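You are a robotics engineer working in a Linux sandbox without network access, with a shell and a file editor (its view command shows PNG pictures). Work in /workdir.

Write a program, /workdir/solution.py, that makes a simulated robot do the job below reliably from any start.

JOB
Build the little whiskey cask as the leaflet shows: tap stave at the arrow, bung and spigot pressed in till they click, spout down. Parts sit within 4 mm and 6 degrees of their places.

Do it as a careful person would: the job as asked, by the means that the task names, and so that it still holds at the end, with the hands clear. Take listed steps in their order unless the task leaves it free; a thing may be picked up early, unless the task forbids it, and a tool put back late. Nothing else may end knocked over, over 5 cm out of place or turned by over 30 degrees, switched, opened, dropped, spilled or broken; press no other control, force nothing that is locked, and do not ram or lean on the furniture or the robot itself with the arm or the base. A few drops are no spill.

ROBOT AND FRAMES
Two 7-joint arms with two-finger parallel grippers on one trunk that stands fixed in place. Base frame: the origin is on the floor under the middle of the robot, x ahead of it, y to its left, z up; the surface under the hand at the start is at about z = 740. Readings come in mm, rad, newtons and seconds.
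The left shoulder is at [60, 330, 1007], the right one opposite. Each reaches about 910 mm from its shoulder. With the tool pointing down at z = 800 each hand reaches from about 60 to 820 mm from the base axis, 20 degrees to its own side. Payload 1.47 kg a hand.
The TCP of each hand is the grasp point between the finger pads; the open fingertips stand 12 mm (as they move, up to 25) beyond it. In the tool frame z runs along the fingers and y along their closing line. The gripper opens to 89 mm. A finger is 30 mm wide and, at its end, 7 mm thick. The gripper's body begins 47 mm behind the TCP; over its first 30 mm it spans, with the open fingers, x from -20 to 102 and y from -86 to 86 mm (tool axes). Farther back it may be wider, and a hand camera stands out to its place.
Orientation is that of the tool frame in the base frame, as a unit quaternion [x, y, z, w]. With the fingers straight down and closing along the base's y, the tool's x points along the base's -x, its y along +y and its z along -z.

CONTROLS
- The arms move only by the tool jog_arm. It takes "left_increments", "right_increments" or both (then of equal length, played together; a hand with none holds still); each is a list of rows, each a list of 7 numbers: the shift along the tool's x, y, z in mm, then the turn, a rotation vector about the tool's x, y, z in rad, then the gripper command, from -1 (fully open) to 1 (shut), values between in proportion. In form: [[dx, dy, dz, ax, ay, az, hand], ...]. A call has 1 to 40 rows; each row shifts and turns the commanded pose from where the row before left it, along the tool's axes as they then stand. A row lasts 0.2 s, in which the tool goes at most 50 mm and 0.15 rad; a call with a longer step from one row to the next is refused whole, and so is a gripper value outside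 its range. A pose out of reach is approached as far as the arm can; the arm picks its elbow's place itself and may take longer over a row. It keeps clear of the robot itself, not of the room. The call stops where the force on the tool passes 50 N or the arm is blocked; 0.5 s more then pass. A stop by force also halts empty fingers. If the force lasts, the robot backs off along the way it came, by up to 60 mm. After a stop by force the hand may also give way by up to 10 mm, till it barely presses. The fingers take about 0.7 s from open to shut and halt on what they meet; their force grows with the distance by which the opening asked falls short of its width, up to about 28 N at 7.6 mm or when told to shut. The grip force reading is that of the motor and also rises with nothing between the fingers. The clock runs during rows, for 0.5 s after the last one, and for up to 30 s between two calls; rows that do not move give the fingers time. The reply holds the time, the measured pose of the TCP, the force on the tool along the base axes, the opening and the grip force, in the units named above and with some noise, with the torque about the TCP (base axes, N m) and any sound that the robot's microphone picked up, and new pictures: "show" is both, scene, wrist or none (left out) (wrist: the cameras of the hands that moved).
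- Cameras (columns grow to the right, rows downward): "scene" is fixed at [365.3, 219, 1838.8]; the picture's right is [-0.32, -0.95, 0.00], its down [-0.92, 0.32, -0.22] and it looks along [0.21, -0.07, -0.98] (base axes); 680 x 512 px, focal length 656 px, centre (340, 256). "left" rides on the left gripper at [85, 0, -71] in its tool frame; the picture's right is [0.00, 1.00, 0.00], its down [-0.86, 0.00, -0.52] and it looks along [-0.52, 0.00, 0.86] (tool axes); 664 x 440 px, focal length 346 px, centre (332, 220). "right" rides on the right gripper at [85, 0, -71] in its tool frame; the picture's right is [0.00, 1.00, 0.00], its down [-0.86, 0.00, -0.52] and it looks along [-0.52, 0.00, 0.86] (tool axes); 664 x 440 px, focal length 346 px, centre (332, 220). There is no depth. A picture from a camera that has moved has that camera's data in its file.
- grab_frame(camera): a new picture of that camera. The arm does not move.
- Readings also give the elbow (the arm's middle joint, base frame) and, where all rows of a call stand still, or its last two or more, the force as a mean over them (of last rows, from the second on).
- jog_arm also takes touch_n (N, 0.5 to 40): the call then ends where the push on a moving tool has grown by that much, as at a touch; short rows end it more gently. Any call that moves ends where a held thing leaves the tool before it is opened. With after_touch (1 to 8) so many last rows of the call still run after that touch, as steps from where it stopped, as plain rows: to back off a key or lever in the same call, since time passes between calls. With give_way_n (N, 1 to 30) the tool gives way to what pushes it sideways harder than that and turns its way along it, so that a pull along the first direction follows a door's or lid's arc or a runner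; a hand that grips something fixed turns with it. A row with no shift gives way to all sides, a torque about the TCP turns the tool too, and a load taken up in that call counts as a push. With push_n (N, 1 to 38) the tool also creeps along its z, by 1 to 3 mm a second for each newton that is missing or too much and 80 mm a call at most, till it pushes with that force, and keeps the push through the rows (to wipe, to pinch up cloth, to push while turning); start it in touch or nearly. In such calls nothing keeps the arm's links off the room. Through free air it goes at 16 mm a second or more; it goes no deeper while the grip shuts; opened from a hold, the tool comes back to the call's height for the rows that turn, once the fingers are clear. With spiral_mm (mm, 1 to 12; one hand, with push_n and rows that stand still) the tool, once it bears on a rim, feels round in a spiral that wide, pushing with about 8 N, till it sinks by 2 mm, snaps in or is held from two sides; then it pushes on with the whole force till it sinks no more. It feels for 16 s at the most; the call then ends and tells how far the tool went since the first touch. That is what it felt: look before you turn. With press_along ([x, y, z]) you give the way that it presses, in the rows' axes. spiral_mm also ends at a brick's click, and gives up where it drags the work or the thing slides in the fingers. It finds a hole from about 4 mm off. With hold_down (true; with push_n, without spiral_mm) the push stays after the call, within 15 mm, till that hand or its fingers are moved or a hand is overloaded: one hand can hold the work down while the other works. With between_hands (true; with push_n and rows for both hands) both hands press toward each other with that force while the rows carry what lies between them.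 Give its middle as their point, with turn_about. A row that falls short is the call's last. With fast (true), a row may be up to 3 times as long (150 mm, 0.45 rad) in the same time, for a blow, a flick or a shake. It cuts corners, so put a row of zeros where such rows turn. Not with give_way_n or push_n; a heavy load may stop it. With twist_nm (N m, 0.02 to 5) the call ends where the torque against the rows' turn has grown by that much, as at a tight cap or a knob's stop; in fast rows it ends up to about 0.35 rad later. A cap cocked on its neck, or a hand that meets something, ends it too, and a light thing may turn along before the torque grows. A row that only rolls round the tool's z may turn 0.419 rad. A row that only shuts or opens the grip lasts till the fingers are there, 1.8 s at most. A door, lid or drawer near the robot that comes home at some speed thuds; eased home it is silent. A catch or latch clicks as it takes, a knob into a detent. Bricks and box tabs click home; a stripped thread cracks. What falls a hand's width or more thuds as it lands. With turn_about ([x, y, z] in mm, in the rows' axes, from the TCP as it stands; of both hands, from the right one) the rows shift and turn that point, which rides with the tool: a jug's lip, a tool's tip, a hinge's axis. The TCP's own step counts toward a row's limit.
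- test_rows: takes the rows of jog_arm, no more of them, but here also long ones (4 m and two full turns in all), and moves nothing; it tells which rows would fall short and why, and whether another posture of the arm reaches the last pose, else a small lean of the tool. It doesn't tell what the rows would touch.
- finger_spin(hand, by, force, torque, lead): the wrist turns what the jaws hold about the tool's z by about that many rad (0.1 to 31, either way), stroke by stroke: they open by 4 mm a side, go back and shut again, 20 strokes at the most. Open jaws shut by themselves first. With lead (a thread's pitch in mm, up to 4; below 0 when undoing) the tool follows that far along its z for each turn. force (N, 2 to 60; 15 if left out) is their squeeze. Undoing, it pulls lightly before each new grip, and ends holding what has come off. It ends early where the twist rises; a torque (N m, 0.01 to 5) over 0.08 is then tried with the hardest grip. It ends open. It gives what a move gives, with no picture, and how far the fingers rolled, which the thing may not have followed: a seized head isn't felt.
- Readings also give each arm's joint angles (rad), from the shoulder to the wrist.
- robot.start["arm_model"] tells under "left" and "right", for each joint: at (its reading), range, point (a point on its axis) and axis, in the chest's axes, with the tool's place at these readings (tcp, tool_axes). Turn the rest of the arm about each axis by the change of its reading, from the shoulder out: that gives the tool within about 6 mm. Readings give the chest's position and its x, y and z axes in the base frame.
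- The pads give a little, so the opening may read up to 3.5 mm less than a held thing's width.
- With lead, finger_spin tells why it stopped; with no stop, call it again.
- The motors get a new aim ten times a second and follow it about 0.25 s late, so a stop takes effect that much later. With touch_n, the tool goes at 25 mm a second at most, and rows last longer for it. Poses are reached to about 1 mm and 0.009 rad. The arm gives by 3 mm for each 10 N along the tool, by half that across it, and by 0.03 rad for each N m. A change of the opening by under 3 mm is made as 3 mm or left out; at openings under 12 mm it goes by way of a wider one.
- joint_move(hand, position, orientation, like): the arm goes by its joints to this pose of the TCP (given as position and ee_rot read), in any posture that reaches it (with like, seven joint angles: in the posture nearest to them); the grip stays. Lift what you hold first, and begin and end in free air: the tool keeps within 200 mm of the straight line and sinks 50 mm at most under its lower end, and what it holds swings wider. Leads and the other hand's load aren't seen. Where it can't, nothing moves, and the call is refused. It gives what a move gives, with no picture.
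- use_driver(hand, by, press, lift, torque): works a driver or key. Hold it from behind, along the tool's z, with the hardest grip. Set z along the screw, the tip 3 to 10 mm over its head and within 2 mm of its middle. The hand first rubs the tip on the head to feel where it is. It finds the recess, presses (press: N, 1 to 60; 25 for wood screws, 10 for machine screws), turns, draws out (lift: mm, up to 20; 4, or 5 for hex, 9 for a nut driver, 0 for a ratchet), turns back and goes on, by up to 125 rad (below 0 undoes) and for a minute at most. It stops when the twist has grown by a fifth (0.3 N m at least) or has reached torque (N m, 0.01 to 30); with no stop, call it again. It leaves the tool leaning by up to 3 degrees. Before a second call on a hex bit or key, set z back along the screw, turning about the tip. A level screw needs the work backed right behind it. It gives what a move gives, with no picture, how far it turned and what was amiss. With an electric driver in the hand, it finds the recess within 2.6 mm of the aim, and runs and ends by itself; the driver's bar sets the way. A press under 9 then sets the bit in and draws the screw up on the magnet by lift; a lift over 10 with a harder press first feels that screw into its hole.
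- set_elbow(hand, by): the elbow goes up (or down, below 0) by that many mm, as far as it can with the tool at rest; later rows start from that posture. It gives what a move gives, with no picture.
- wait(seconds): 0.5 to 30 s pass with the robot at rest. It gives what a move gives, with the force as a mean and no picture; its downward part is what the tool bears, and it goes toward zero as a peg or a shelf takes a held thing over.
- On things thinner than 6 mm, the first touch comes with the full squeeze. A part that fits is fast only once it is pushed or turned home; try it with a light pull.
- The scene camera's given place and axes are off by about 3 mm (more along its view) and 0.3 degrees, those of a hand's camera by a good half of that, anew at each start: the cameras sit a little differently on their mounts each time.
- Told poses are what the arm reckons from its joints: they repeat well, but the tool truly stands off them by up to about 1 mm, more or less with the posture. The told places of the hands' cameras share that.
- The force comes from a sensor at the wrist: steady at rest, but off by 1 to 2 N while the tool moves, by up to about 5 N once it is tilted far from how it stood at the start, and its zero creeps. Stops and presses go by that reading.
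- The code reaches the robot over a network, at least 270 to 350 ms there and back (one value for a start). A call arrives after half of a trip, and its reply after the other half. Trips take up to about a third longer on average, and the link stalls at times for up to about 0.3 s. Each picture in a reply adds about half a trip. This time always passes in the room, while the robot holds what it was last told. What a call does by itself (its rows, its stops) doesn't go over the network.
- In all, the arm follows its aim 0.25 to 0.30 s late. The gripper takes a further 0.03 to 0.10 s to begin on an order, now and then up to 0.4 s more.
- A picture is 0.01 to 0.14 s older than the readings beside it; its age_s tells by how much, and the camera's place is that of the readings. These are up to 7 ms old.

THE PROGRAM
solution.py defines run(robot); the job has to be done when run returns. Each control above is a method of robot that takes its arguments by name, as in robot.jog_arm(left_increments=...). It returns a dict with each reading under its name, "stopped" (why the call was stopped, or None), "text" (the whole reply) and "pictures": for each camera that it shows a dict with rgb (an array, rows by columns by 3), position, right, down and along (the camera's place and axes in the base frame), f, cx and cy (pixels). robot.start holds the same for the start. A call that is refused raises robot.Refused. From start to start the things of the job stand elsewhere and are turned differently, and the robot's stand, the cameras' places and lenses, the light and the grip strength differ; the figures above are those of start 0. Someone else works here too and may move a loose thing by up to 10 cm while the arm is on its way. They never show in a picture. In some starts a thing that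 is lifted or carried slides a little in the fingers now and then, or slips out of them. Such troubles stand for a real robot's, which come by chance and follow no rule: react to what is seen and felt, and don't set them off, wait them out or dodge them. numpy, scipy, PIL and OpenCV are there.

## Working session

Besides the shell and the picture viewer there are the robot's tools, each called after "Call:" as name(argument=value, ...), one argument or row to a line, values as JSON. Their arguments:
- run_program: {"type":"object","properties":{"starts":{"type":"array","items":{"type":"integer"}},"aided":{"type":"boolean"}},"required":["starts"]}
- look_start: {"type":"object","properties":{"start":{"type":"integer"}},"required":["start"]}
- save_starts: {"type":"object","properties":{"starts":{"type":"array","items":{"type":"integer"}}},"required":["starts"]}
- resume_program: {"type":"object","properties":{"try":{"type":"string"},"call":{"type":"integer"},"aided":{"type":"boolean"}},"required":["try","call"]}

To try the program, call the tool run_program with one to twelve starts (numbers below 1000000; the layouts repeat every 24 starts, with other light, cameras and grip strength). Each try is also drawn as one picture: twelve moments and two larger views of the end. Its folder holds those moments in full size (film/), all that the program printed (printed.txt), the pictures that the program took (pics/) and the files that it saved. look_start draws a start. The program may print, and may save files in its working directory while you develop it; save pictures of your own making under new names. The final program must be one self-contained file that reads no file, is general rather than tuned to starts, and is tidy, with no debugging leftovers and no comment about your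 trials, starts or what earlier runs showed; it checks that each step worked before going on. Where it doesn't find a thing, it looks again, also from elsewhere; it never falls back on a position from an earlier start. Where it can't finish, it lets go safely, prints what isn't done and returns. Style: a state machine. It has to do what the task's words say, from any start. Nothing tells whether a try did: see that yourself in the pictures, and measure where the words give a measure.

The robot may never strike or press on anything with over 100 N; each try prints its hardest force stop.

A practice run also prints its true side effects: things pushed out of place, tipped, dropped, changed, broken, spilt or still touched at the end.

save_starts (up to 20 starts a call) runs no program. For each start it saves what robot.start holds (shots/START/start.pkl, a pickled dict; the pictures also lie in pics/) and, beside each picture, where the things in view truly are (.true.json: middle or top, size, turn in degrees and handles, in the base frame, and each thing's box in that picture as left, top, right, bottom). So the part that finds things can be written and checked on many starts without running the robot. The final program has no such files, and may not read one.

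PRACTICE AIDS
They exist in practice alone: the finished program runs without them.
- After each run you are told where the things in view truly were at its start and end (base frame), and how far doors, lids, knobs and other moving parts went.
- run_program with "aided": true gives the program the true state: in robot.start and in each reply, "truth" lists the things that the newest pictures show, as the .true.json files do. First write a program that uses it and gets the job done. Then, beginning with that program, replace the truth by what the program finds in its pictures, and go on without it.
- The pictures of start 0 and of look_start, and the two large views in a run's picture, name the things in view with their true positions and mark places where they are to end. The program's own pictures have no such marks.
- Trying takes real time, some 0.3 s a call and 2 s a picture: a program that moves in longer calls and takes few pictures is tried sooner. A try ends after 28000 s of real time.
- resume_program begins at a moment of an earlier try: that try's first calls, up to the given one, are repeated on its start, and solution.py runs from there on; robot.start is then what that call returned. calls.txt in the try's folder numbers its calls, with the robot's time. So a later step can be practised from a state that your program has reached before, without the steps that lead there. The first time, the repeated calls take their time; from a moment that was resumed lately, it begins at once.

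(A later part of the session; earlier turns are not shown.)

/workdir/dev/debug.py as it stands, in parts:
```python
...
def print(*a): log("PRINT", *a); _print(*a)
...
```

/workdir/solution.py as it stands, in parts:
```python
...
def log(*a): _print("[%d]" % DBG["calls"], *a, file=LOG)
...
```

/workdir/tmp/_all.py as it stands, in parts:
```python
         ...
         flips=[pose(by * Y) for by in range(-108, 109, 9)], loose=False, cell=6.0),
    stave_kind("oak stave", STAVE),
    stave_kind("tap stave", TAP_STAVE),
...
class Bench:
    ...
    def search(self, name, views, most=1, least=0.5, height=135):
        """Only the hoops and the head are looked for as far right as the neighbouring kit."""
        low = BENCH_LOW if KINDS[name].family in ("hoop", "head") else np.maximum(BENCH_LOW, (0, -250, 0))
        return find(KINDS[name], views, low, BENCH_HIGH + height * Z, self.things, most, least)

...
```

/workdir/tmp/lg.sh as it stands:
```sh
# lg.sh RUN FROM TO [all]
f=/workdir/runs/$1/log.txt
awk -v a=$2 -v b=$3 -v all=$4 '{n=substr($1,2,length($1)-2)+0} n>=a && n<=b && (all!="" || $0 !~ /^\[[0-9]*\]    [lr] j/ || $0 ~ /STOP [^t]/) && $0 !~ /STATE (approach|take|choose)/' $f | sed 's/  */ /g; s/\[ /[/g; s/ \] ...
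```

View /workdir/tmp/a.png

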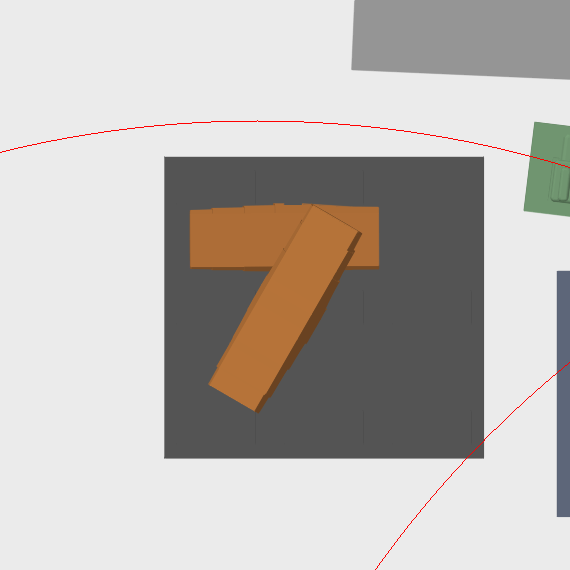

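```bash
cd /workdir; for a in "429 893 909" "430 789 803" "408 890 903"; do set -- $a; echo $1; W=100 bash tmp/lg.sh 026_start$1 $2 $3 all | grep jog | sed 's/l jog_//; s/ w 0.0//; s/ t [0-9.]*//' | tr '\n' ';' | cut -c1-900; echo; done; cat > tmp/stat.py <<'E'
import re,glob,collections,sys
C=collections.defaultdict(collections.Counter)
for f in sorted(glob.glob('/workdir/runs/02[4-9]_*/log.txt')+glob.glob('/workdir/runs/03*/log.txt')):
    cur=None
    for l in open(f):
        m=re.search(r'TAKE \w+ (\w+ ?\w*?) \[.*tilt (\d+) cost (\S+) (?:final (\d) width (\S+) open (\S+)|SLIDE (\w+))',l)
        if m:
            if cur: C[cur]['ok']+=1
            fam=m[1].split()[-1]
            cur=(fam,m[7]) if m[7] else (fam,'final' if m[4]=='1' else 'edge' if float(m[5])>30 else 'face','play%d'%round(float(m[6])-float(m[5])),'c>7' if float(m[3])>7 else 'c<7')
        m=re.search(r'PRINT (take|slide|set_down|seek):? (.*)',l)
        if m and cur:
            t=m[2];k='slip' if 'slipped' in t else 'met' if 'met some' in t else 'width' if 'between' in t else 'seek' if m[1]=='seek' else 'stuck' if 'come free' in t else 'noslide' if 'slide as' in t else 'nomeet' if "don't meet" in t else None
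            if k: C[cur][m[1][:3]+'-'+k]+=1;cur=None
    if cur: C[cur]['ok']+=1
for k in sorted(C): print(k,dict(C[k]))
E
python3 tmp/stat.py
```

```text
429
[893]  12 T [597.2 46. 955.1] F [-1.6 0. 1.5] STOP touch;[894]  1 [597.5 45.7 955.] F [-1.7 0.1 4.];[895]  1 [597.8 45.2 955.1] F [-2.8 0.5 6.3];[896]  1 [597.8 45.2 955.1] F [-2.3 -0.1 8.8];[897]  1 [597.9 45.2 955.] F [-3.2 0.6 11.4];[898]  1 [597.7 45.3 955.] F [-2.4 0.7 13.7];[899]  1 [597.7 45.2 954.9] F [-3. 0.8 16.3];[900]  1 [597.7 45.2 954.7] F [-3.5 1.1 17.5];[901]  1 [597.7 45.3 954.2] F [-2.5 0.5 19.5];[902]  1 [597.7 45.2 953.8] F [-3.5 0.6 22.];[903]  1 [597.5 45.4 953.7] F [-2.8 0.9 23.9];[904]  1 [597.5 45.3 953.5] F [-3.4 1.1 25.2];[905]  1 [597.1 45.4 953.3] F [-2.2 0.9 26.9];[906]  1 [597.1 45.6 953.1] F [-2.8 0.3 29.1];[907]  1 [597.9 45.7 949.6] F [-1.8 0.1 1.9] STOP the force on the tool passed ;[908]  4 [596.7 47.3 984.9] F [-1.1 -0.1 0.8] stops so far=1, the hardest at 50;[909]  6 [757.4 158.3 883.5] F [-1.1 -0.3 1.4] stops so far=1, the hardest at 5;

430
[789]  13 T [578.8 52.9 954.4] F [0.8 0.2 1.] STOP touch;[790]  1 [578.9 52.8 954.4] F [0.2 0.4 3.1];[791]  1 [578.8 52.7 954.4] F [0.8 0.7 5.6];[792]  1 [578.8 52.6 954.3] F [0. 1.3 8.];[793]  1 [578.9 52.7 954.2] F [-0.7 0.7 10.4];[794]  1 [579.1 52.8 954.2] F [-1.6 1.4 13.2];[795]  1 [579. 53. 954.] F [-1.1 1.7 15.3];[796]  1 [578.6 53.3 953.9] F [0.6 0.3 15.4];[797]  1 [578.8 53.1 953.8] F [-0.5 1.1 18.3];[798]  1 [578.9 53.2 953.4] F [-1. 1.3 20.5];[799]  1 [579. 53.4 953.1] F [-0.5 1.6 22.7];[800]  1 [579. 53.3 953.] F [-1. 1.7 24.2];[801]  1 [578.8 53.6 949.4] F [1.1 0.2 0.5] STOP the force on the tool passed i;[802]  4 [579.5 54.4 983.5] F [1.2 0. 0.1] stops so far=1, the hardest at 50 N;

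408
[890]  1 [522.3 128.7 955.2] F [-0.3 -0.4 3.];[891]  1 [522.2 128.7 955.2] F [0.1 -0.6 5.7];[892]  1 [522.1 128.8 955.] F [-1.2 0.3 8.7];[893]  1 [522.2 128.9 954.8] F [-2.4 0.7 11.9];[894]  1 [522.1 129. 954.8] F [-1.4 0.1 12.8];[895]  1 [521.9 129. 954.5] F [-0.9 -0.2 14.8];[896]  1 [521.7 129.1 954.] F [-1.6 0.3 17.6];[897]  1 [521.6 129.2 953.7] F [-1.3 0.2 20.1];[898]  1 [521.6 129. 953.6] F [-1.1 1.1 21.7];[899]  1 [521.6 129.2 953.3] F [-1.3 0.3 24.];[900]  1 [521.3 129.4 953.] F [-0.8 -0.2 26.5];[901]  1 [520.9 129.3 949.2] F [0.1 -0.6 0.9] STOP the force on the tool passed;[902]  4 [522.2 129.9 983.9] F [0.2 -0.4 -0.3] stops so far=1, the hardest at 5;

('bung', 'face', 'play16', 'c<7') {'ok': 2}
('bung', 'face', 'play16', 'c>7') {'tak-width': 1, 'ok': 6}
('bung', 'face', 'play5', 'c>7') {'tak-slip': 1, 'ok': 1}
('bung', 'face', 'play9', 'c>7') {'ok': 2, 'tak-width': 4}
('bung', 'final', 'play16', 'c<7') {'ok': 22}
('head', 'final', 'play16', 'c<7') {'ok': 22, 'tak-slip': 1}
('hoop', 'final', 'play16', 'c<7') {'ok': 70, 'tak-slip': 2}
('spigot', 'face', 'play16', 'c<7') {'ok': 17, 'see-seek': 1}
('spigot', 'final', 'play16', 'c<7') {'ok': 22}
('stave', 'drag') {'ok': 12, 'sli-noslide': 9, 'sli-nomeet': 1}
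('stave', 'edge', 'play16', 'c<7') {'ok': 131, 'tak-width': 5, 'set-slip': 2, 'tak-met': 2, 'see-seek': 4, 'tak-slip': 2}
('stave', 'edge', 'play16', 'c>7') {'tak-width': 3, 'tak-slip': 3, 'ok': 51, 'see-seek': 4, 'set-slip': 2}
('stave', 'edge', 'play5', 'c<7') {'ok': 2}
('stave', 'edge', 'play5', 'c>7') {'tak-width': 1, 'ok': 2, 'tak-slip': 1, 'tak-met': 6}
('stave', 'edge', 'play9', 'c<7') {'ok': 9, 'set-slip': 1}
('stave', 'edge', 'play9', 'c>7') {'ok': 4, 'tak-slip': 2, 'set-slip': 1, 'tak-met': 5}
('stave', 'face', 'play16', 'c<7') {'ok': 7}
('stave', 'final', 'play16', 'c<7') {'ok': 239, 'tak-slip': 5}
('stave', 'push') {'ok': 6, 'sli-noslide': 1}
```

```bash
cd /workdir; W=150 bash tmp/lg.sh 026_start426 519 830 | grep "TAKE\|refit\|\] oak stave.* 7[456].\.\] \|PRINT" | sed 's/oak stave//; s/TAKE left/T/; s/ -*0\. -*0\. -*0\. /../' | cut -c1-130 | head -60; cd tmp; S=$(ls ../runs/026_start426/state0[5-7]*.pkl | sed 's/.*state0*//; s/.pkl//' | tr '\n' ' '); echo $S
```

```text
[523] refit  True 0.67 [853.6 430.1 759.8] tilt 95.2 [0.1 -1.2 -0.3 -0.5 0.9 -0.] ERR [-0.4 -0.9 -0.2]
[523] T  [854. 430. 760.] tilt 95 cost 2.1 SLIDE drag [2.7 -34.9..-30.]
[533] refit  False 0.67 [856.3 395.2 759.8] tilt 95.2 [0...0. 0.] ERR [-9.7 -7.8 9.8]
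[533] PRINT slide: the  didn't slide as it should
[557]  0.71 [866. 403. 751.] tilt 83
[557]  0.56 [927. 448. 750.] tilt 91
[561] refit  True 0.72 [866. 402.3 750.9] tilt 82.8 [0.1 -0.8 0.2 0.3 0.5 0.1] ERR [-0. -0.7 0.9]
[563] refit  True 0.67 [865.8 402.4 751.1] tilt 82.8 [-0.2 0.1 0.2 0.2 1.5 -0.] ERR [-0.2 -0.6 1.1]
[563] T  [866. 402. 751.] tilt 83 cost 1.0 SLIDE drag [26.6 -22.8..-30.]
[576] refit  False 0.67 [892.4 379.7 751.1] tilt 82.8 [0...0. 0.] ERR [19.4 -21.3 1.1]
[576] PRINT slide: the  didn't slide as it should
[600]  0.67 [873. 401. 750.] tilt 84
[600]  0.53 [926. 448. 751.] tilt 92
[604] refit  True 0.62 [873.8 400.7 749.6] tilt 84.0 [0.3 -0.4 -0.4 -0.2 1.3 -0.] ERR [0.8 -0.3 -0.4]
[609] refit  True 0.64 [873.7 400.9 749.6] tilt 84.3 [-0.1 0.2 -0.1 -0.2 0.6 0.1] ERR [0.7 -0.1 -0.4]
[612] refit  True 0.64 [873.7 401. 749.7] tilt 84.0 [0. 0.1 0.1 0.3 -0.5 -0.] ERR [0.7 0. -0.3]
[612] T  [874. 401. 750.] tilt 84 cost 1.1 SLIDE drag [11.2 -8.4..-30.]
[623] refit  True 0.64 [892.5 393.9 750.1] tilt 83.7 [7.6 1.3 0.4 -2.7 -5.4 14.8] ERR [0.5 -0.1 0.1]
[628] refit  True 0.63 [891.9 393.5 749.7] tilt 83.9 [-0.6 -0.4 -0.4 1.4 4.1 0.5] ERR [-0.1 -0.5 -0.3]
[628] PRINT approach: the  isn't where it was
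[652]  0.63 [892. 394. 750.] tilt 84
[652]  0.57 [945. 442. 749.] tilt 90
[657] refit  True 0.62 [892. 393.2 750.1] tilt 83.6 [0. -1.1 0.4 -0.7 -2.7 -0.5] ERR [0. -0.8 0.1]
[657] T  [892. 393. 750.] tilt 84 cost 2.8 SLIDE drag [2.1 -13.8..-30.]
[669] refit  False 0.62 [894.1 379.4 750.1] tilt 83.6 [0...0. 0.] ERR [-0.9 -8.6 0.1]
[669] PRINT slide: the  didn't slide as it should
[693]  0.61 [896. 388. 751.] tilt 83
[693]  0.51 [949. 439. 749.] tilt 90
[697] refit  True 0.66 [895.9 387.5 750.2] tilt 83.6 [0.3 -0.6 -0.8 -1.3 -0.7 0.] ERR [0.9 -0.5 0.2]
[699] refit  True 0.62 [895.8 387.4 750.2] tilt 83.5 [-0.1 -0. 0.1 0.1 0. 0.] ERR [0.8 -0.6 0.2]
[699] T  [896. 387. 750.] tilt 84 cost 6.0 SLIDE drag [1.5 -13.9..-30.]
[710] refit  True 0.51 [892.4 380.1 748.9] tilt 87.8 [-4.8 6.6 -1.4 7.6 1.1 -153.9] ERR [-2.6 -6.9 -1.1]
[714] refit  True 0.57 [895.2 385.9 751.] tilt 82.7 [2.7 5.8 2.1 7.8 4.8 -177.] ERR [0.2 -1.1 1.]
[716] refit  True 0.57 [895.1 385.9 751.] tilt 82.7 [-0.1..0. -0.] ERR [0.1 -1.1 1.]
[716] T  [895. 386. 751.] tilt 83 cost 2.6 SLIDE drag [-8.9 109.6..0.]
[729] refit  True 0.67 [884.1 495.9 749.6] tilt 84.2 [-2. 0.4 -1.4 2.1 7.8 0.1] ERR [0.1 -0.1 0.6]
[733] refit  True 0.67 [884.4 495.9 749.5] tilt 84.4 [0.2 -0. -0. -0.4 -0.5 -0.1] ERR [0.4 -0.1 0.5]
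[733] PRINT approach: the  isn't where it was
[757]  0.67 [884. 497. 750.] tilt 85
[757]  0.52 [952. 508. 750.] tilt 91
[761] refit  True 0.66 [884.2 496. 749.6] tilt 84.2 [-0.1 -1. 0.1 0.6 0.5 0.1] ERR [0.2 -0. 0.6]
[761] T  [884. 496. 750.] tilt 84 cost 1.4 SLIDE drag [-39. 58.1..0.]
[774] refit  True 0.71 [842.3 558.1 748.7] tilt 90.4 [-2.9 4. -0.8 -3.9 6.8 9.1] ERR [0.3 -0.9 0.7]
[778] refit  True 0.67 [842.2 558. 748.7] tilt 90.3 [-0.1 -0.1 -0. 0.1 -0. 0.] ERR [0.2 -1. 0.7]
[778] T  [842. 558. 749.] tilt 90 cost 2.3 SLIDE push [-66.9 20.7..0.]
[791] refit  True 0.61 [781.6 577.9 748.6] tilt 90.4 [4.8 -0.3 -0.1 -0.3 -0.9 -0.1] ERR [0.6 -0.1 0.6]
[795] refit  True 0.65 [781.4 577.4 748.7] tilt 89.2 [-0.2 -0.5 0.1 1.4 0.7 0.1] ERR [0.4 -0.6 0.7]
[795] PRINT approach: the  isn't where it was
[819]  0.65 [781. 577. 749.] tilt 89
[823] refit  True 0.66 [781.5 577.2 748.8] tilt 89.1 [0.3 -0.1 0.1 0.3 0.2 0.1] ERR [0.5 -0.8 0.8]
[823] T  [782. 577. 749.] tilt 89 cost 10.1 final 0 width 41.4 open 57.4 at [0. -24.1 -51.9] way [0. 0.77 0.64] down 41
517 533 557 576 600 604 623 628 652 669 693 710 729 733 757 774 791 795
```

```bash
cd /workdir; for r in 427 430; do n=$(grep "set_spigot: the spigot isn" runs/026_start$r/log.txt | head -1 | sed 's/^\[\([0-9]*\)\].*/\1/'); echo "== $r $n"; W=110 bash tmp/lg.sh 026_start$r $((n-48)) $n all | grep "l jog\|refit\|feel\|sighted\|load" | sed 's/l jog_//; s/ w [0-9.]*//; s/ t [0-9.]*//' | tr '\n' ';' | cut -c1-2300; echo;  W=130 bash tmp/lg.sh 026_start$r $n 2000 | grep "spigot\|PRINT\|CONFIRM" | head -14; done
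```

```text
== 427 830
[782] load 0.63 [1. -0.1 -1. 0.2 -0.3 0.2] ERR [-1.5 -0.1 1.1];[782] sighted True [-1.4 -0.7 -0.2 -0. 0. 0.2];[783]  4 [490.1 59.3 828.1] F [-2. -0.5 -0.5];[784]  1 [489.7 59.4 828.] F [-2. -0.3 -0.7];[785]  1 [489.7 59.4 828.] F [-1.9 -0.4 -0.7];[787] load 0.65 [0. -0. 0. -0. 0.4 -0.1] ERR [-1.4 -0.8 0.9];[787] sighted True [-1.4 -0.4 -0.1 -0. -0. 0.1];[788]  1 [489.7 58.1 828.8] F [-1.6 -0.5 -0.7];[789]  1 [489.8 59.2 828.8] F [-1.9 -0.6 -0.8];[790]  1 [490.9 59. 828.5] F [-1.6 -0.4 -1.1];[791]  11 T [499.4 59.5 828.8] F [-1.8 -0.5 -0.5] STOP touch;[791] feel left 12.6;[792]  2 [490.8 59.7 829.8] F [-1.3 -0.4 -0.4];[793]  1 [490.8 58.4 829.9] F [-1.8 -0.3 -1.2];[794]  1 [490.5 59.8 829.2] F [-1.7 -0.2 -1.1];[795]  11 T [501. 59.6 829.3] F [-2.1 -0.1 -0.6] STOP touch;[795] feel left 11.0;[802] feel left 9.9;[806]  1 [502.5 59.7 830.2] F [-1.6 -0.2 -1.1];[807]  1 [505. 59.4 829.6] F [-2.3 0.8 0.5];[808]  1 [506.8 59.7 829.6] F [-2.3 0. 0.5];[809]  1 [508.1 59.5 829.6] F [-2.1 0.3 -0.4];[810]  1 [510.8 59.8 829.9] F [-1.6 -0.1 -0.8];[811]  1 [512.1 59.7 829.8] F [-1.7 -0.2 -0.7];[812]  1 [513.8 59.9 829.7] F [-3.6 0.3 0.9];[813]  1 [514. 60. 829.8] F [-7.1 0.4 1.2];[814]  1 [514.2 59.9 829.9] F [-11.2 1.4 2.8];[815]  1 [514.4 60. 830.1] F [-14.6 0.9 3.];[816]  1 [514.6 60. 830.2] F [-16.2 0.9 1.6];[817]  1 [514.9 60.1 830.4] F [-19.3 0.9 1.7];[818]  1 [515.1 59.7 830.3] F [-22.8 2.2 2.7];[819]  1 [515.3 59.8 830.5] F [-24.1 0.4 2.1];[820]  1 [516. 60. 831.1] F [-26.9 0.8 2.4];[821]  1 [515.4 60.7 831.7] F [-10.6 -3.3 -4.3];[822]  1 [515.2 60.7 831.4] F [-7. -1.8 -3.5];[823]  1 [515. 61. 831.3] F [-2.7 -2.6 -5.];[824]  1 [515. 60.9 831.2] F [-4.4 -0.7 -2.3];[825]  1 [516.2 60.3 832.5] F [-1.6 -0.4 -0.4];[826]  5 [495.9 61.2 877.7] F [-1.7 -0.7 -0.6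];[830] refit spigot True 0.53 [535. 59.5 790.9] tilt 4.1 [-1.3 -0.3 -15.9 -0.9 4. -0.1] ERR [0. -1.5 -15.1];[830] refit spigot True 0.53 [535. 59.5 790.9] tilt 4.1 [-1.3 -0.3 -15.9 -0.9 4. -0.1] ERR [0. -1.5 -15.1];

[830] refit spigot True 0.53 [535. 59.5 790.9] tilt 4.1 [-1.3 -0.3 -15.9 -0.9 4. -0.1] ERR [0. -1.5 -15.1]
[830] refit spigot True 0.53 [535. 59.5 790.9] tilt 4.1 [-1.3 -0.3 -15.9 -0.9 4. -0.1] ERR [0. -1.5 -15.1]
[830] CONFIRM 13 BAD ERR [1.4 -1.2 0.4] stand ERR [-1.7 -0.2 -0.2]
[830] PRINT set_spigot: the spigot isn't in its place
[832] PRINT survey: joint_move was refused: it found no way there; nothing moved
[859] missing ['spigot'] strays 0
[873] PRINT choose: no spigot can be taken
[897] spigot 0.42 [536. 61. 807.] tilt 5
[902] refit spigot True 0.59 [534. 59.7 806.9] tilt 6.1 [-1.6 -1.1 -0.1 -4.4 1.5 -1.7] ERR [-1. -1.3 0.9]
[946] PRINT The cask is built.
== 430 883
[835]  9 [648.8 434.4 857.4] F [0.9 -0.1 0.] stops so far=1, the hardest at 50 N;[836] refit spigot True 0.76 [648.4 393.2 759.6] tilt 55.2 [0.3 0.6 0.2 -1.8 -0.5 2.1] ERR [-0.6 1.2 0.6];[837]  1 [646.9 438.5 855.2] F [0.9 -0.3 -0.1] stops so far=1, the hardest at 50 N;[838]  1 [646.9 438.5 855.1] F [0.9 -0.2 0.] stops so far=1, the hardest at 50 N;[839]  2 [647.5 418.2 822.] F [0.8 -0.3 -0.3] stops so far=1, the hardest at 50 N;[840]  8 T [648.8 399.4 790.9] F [0.9 -0.3 -0.1] stops so far=1, the hardest at 50 N;[840] feel left -0.7;[841]  1 [648.7 399.7 791.] F [0.8 -0.1 0.2] stops so far=1, the hardest at 50 N;[842]  6 [648.5 400.4 817.5] F [1. -0.3 -0.8] stops so far=1, the hardest at 50 N;[843]  2 [647.6 399.6 866.8] F [0.7 -0.2 -0.9] stops so far=1, the hardest at 50 N;[849] load 0.64 [0.1 -0. -0.3 0.5 0.7 0.] ERR [-1.5 0.1 -0.3];[849] sighted True [-0.9 1. -0.1 0. 0. -0.];[850]  4 [465.5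 53.8 829.6] F [0.6 0. -0.2] stops so far=1, the hardest at 50 N;[851]  1 [465.7 52.8 829.9] F [0.9 -0.1 -0.3] stops so far=1, the hardest at 50 N;[852]  1 [465.7 52.4 829.8] F [0.9 -0.2 -0.5] stops so far=1, the hardest at 50 N;[854] load 0.65 [0.2 0.1 -0.1 -0.9 0.1 -0.6] ERR [-1.1 0.6 -0.];[854] sighted True [-0.8 0.2 0.2 0. -0. 0.1];[855]  1 [465.4 51.5 830.4] F [1. -0.5 -0.7] stops so far=1, the hardest at 50 N;[856]  1 [465.6 51.8 830.4] F [0.9 -0.1 -0.5] stops so far=1, the hardest at 50 N;[857]  1 [466.7 52. 830.2] F [0.8 0. -0.5] stops so far=1, the hardest at 50 N;[858]  11 T [488.8 52.1 830.2] F [0.6 -0.4 0.1] stops so far=1, the hardest at 50 N;[858] feel left -1.0;[865] feel left 9.6;[869]  1 [489.3 52.1 830.6] F [0.5 0. -0.4] stops so far=1, the hardest at 50 N;[870]  1 [489.5 51.9 830.4] F [-4.3 1.2 2.5] stops so far=1, the hardest at 50 N;[871]  1 [489.8 51.8 830.5] F [-7.5 1.9 3.] stops so far=1, the hardest at 50 N;[872]  1 [490. 51.9 830.9] F [-10. 1.3 2.7] stops so far=1, the hardest at 50 N;[873]  1 [490.3 51.9 831.3] F [-11.1 1.1 1.8] stops so far=1, the hardest at 50 N;[874]  1 [490.9 51.8 831.5] F [-14.8 1.7 3.2] stops so far=1, the hardest at 50 N;[875]  1 [490.3 52.4 832.2] F [-5.3 -1.1 -2.] stops so far=1, the hardest at 50 N;[876]  1 [490.2 52.7 832.2] F [-2.4 -0.8 -2.4] stops so far=1, the hardest at 50 N;[877]  1 [490. 53.3 832.2] F [-1.3 -1.2

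[883] refit spigot True 0.50 [506.9 53.7 799.2] tilt 13.9 [-4. 2.3 -8.3 7.4 11.7 -0.6] ERR [-2.1 0.7 -6.8]
[883] refit spigot True 0.50 [506.9 53.7 799.2] tilt 13.9 [-4. 2.3 -8.3 7.4 11.7 -0.6] ERR [-2.1 0.7 -6.8]
[883] CONFIRM 13 BAD ERR [2. -1.6 0.4] stand ERR [-1.1 0.7 -0.2]
[883] PRINT set_spigot: the spigot isn't in its place
[909] missing ['spigot'] strays 0
[929] refit spigot True 0.65 [508.4 53.1 807.5] tilt 2.6 [-0.7 -0.2 0.2 0.5 1.2 0.1] ERR [-0.6 0.1 1.5]
[972] PRINT The cask is built.
```

```bash
cd /workdir; for r in 026_start429 025_start405; do grep -A12 "TAKE left bung" runs/$r/log.txt | grep "TAKE\|PRINT\|feel\| w [0-9. ]* F" | sed 's/  */ /g' | awk '/TAKE/{print;next} /feel/{f=1;next} f{print;f=0} /PRINT/{print}' | cut -c1-170; grep "refit bung" runs/$r/log.txt | sed 's/  */ /g' | cut -c1-130 | head -5; done
```

```text
[697] TAKE left bung [737. 1. 752.] tilt 89 cost 12.4 final 0 width 19.1 open 28.1 at [14.3 24.7 -3.9] way [-0.47 -0.81 0.34] down 36
[703] l jog_ 1 [740.3 17.2 780.9] w 0.0 F [-1.1 1.5 5.1] t 1246.8
[704] PRINT take: the bung isn't between the fingers as it should be
[738] TAKE left bung [740. -6. 752.] tilt 90 cost 15.2 final 0 width 19.1 open 28.1 at [14.3 24.7 -3.9] way [-0.47 -0.81 0.34] down 36
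[745] l jog_ 1 [743. 9.9 780.8] w 0.0 F [-2.8 1.4 5.4] t 1318.3
[746] PRINT take: the bung isn't between the fingers as it should be
[783] TAKE left bung [741. -14. 752.] tilt 90 cost 12.3 final 0 width 19.1 open 28.1 at [-14.2 24.6 -3.9] way [ 0.47 -0.81 0.34] down 35
[790] l jog_ 1 [731. -26.3 779. ] w 0.0 F [-2.7 -0.9 4.9] t 1392.7
[791] PRINT take: the bung isn't between the fingers as it should be
[824] TAKE left bung [751. -6. 752.] tilt 89 cost 7.3 final 0 width 23.2 open 39.2 at [ 6.2 22.9 -2.1] way [-0.24 -0.91 0.34] down 26
[831] l jog_ 1 [752.7 0.9 774.5] w 23.9 F [-1.2 0.3 0.5] t 1469.2
[856] TAKE left bung [411. 260. 752.] tilt 90 cost 2.9 final 1 width 23.0 open 39.0 at [ 0. 17.8 21.2] way [-0. -0.87 -0.5 ] down 30
[863] l jog_ 1 [410.9 238.5 769.5] w 23.9 F [-1. -0.5 1.4] t 1512.7
[36] refit bung True 0.75 [737.8 0.4 751.6] tilt 90.1 [-0. -0. -0. 0.2 0.4 0.5] ERR [-1.2 -2.6 -0.4]
[697] refit bung True 0.68 [736.9 1.3 751.7] tilt 88.9 [-1.1 -1.6 0.2 -0.4 -0.8 0.9] ERR [-2.1 -1.7 -0.3]
[738] refit bung True 0.67 [739.6 -5.6 751.6] tilt 89.7 [-0.5 -1.7 0.1 0.2 0.4 1.2] ERR [-2.4 -1.6 -0.4]
[778] refit bung True 0.68 [741.2 -13.4 751.8] tilt 91.1 [ 1.6 -7.7 0.2 0.6 1.3 0.1] ERR [-1.8 -1.4 -0.2]
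[783] refit bung True 0.71 [741.1 -13.6 751.6] tilt 90.1 [-0.1 -0.3 -0.2 -0.4 -0.9 0.5] ERR [-1.9 -1.6 -0.4]
[693] TAKE left bung [740. 2. 752.] tilt 89 cost 12.4 final 0 width 19.1 open 28.1 at [14.2 24.7 -3.9] way [-0.47 -0.81 0.34] down 36
[700] l jog_ 1 [742.6 17.2 775.8] w 0.0 F [-0.5 -0.1 0.5] t 1143.1
[701] PRINT take: the bung isn't between the fingers as it should be
[736] TAKE left bung [733. -22. 752.] tilt 91 cost 8.3 final 0 width 23.2 open 39.2 at [-6.1 22.4 -2. ] way [ 0.24 -0.91 0.34] down 24
[741] l jog_ 1 [728.9 -27.2 774.5] w 24.1 F [0.1 0.2 1.2] t 1218.0
[767] TAKE left bung [421. 281. 752.] tilt 88 cost 2.9 final 1 width 23.0 open 39.0 at [ 0. 17.8 21.2] way [-0. -0.87 -0.5 ] down 28
[772] l jog_ 1 [430.3 298.5 769.6] w 24.1 F [0.4 0.3 1. ] t 1259.3
[38] refit bung True 0.65 [740.3 3.1 752.1] tilt 92.1 [0.2 1.2 0.4 1.1 2.2 0.5] ERR [1.3 0.1 0.1]
[691] refit bung True 0.61 [740.7 2.4 751.7] tilt 88.2 [ 0.2 0. -0.1 -1.4 -2.8 0.3] ERR [ 1.7 -0.6 -0.3]
[693] refit bung True 0.64 [740.4 2.4 751.7] tilt 89.1 [-0.3 -0. 0. 0.4 0.8 0.2] ERR [ 1.4 -0.6 -0.3]
[734] refit bung True 0.64 [732.8 -22.6 751.8] tilt 90.5 [-0.6 0.7 0.1 0.4 0.9 1.2] ERR [ 0.8 0.4 -0.2]
[736] refit bung True 0.66 [732.7 -22.4 751.8] tilt 90.8 [-0. 0.1 0.1 0.1 0.3 -0.1] ERR [ 0.7 0.6 -0.2]
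```

```bash
cd /workdir; ls; wc -l src/*.py; cat dev/conf.txt; diff -rq src tmp/src_026
```

```text
dev
pics
runs
shots
solution.py
src
src_v1
start0
tmp
   105 src/00_head.py
   111 src/10_shapes.py
   253 src/20_view.py
   355 src/30_find.py
   230 src/40_arm.py
   298 src/50_move.py
   402 src/60_grasp.py
   340 src/70_bench.py
   203 src/75_plan.py
   441 src/80_job.py
  2738 total
dict()
```

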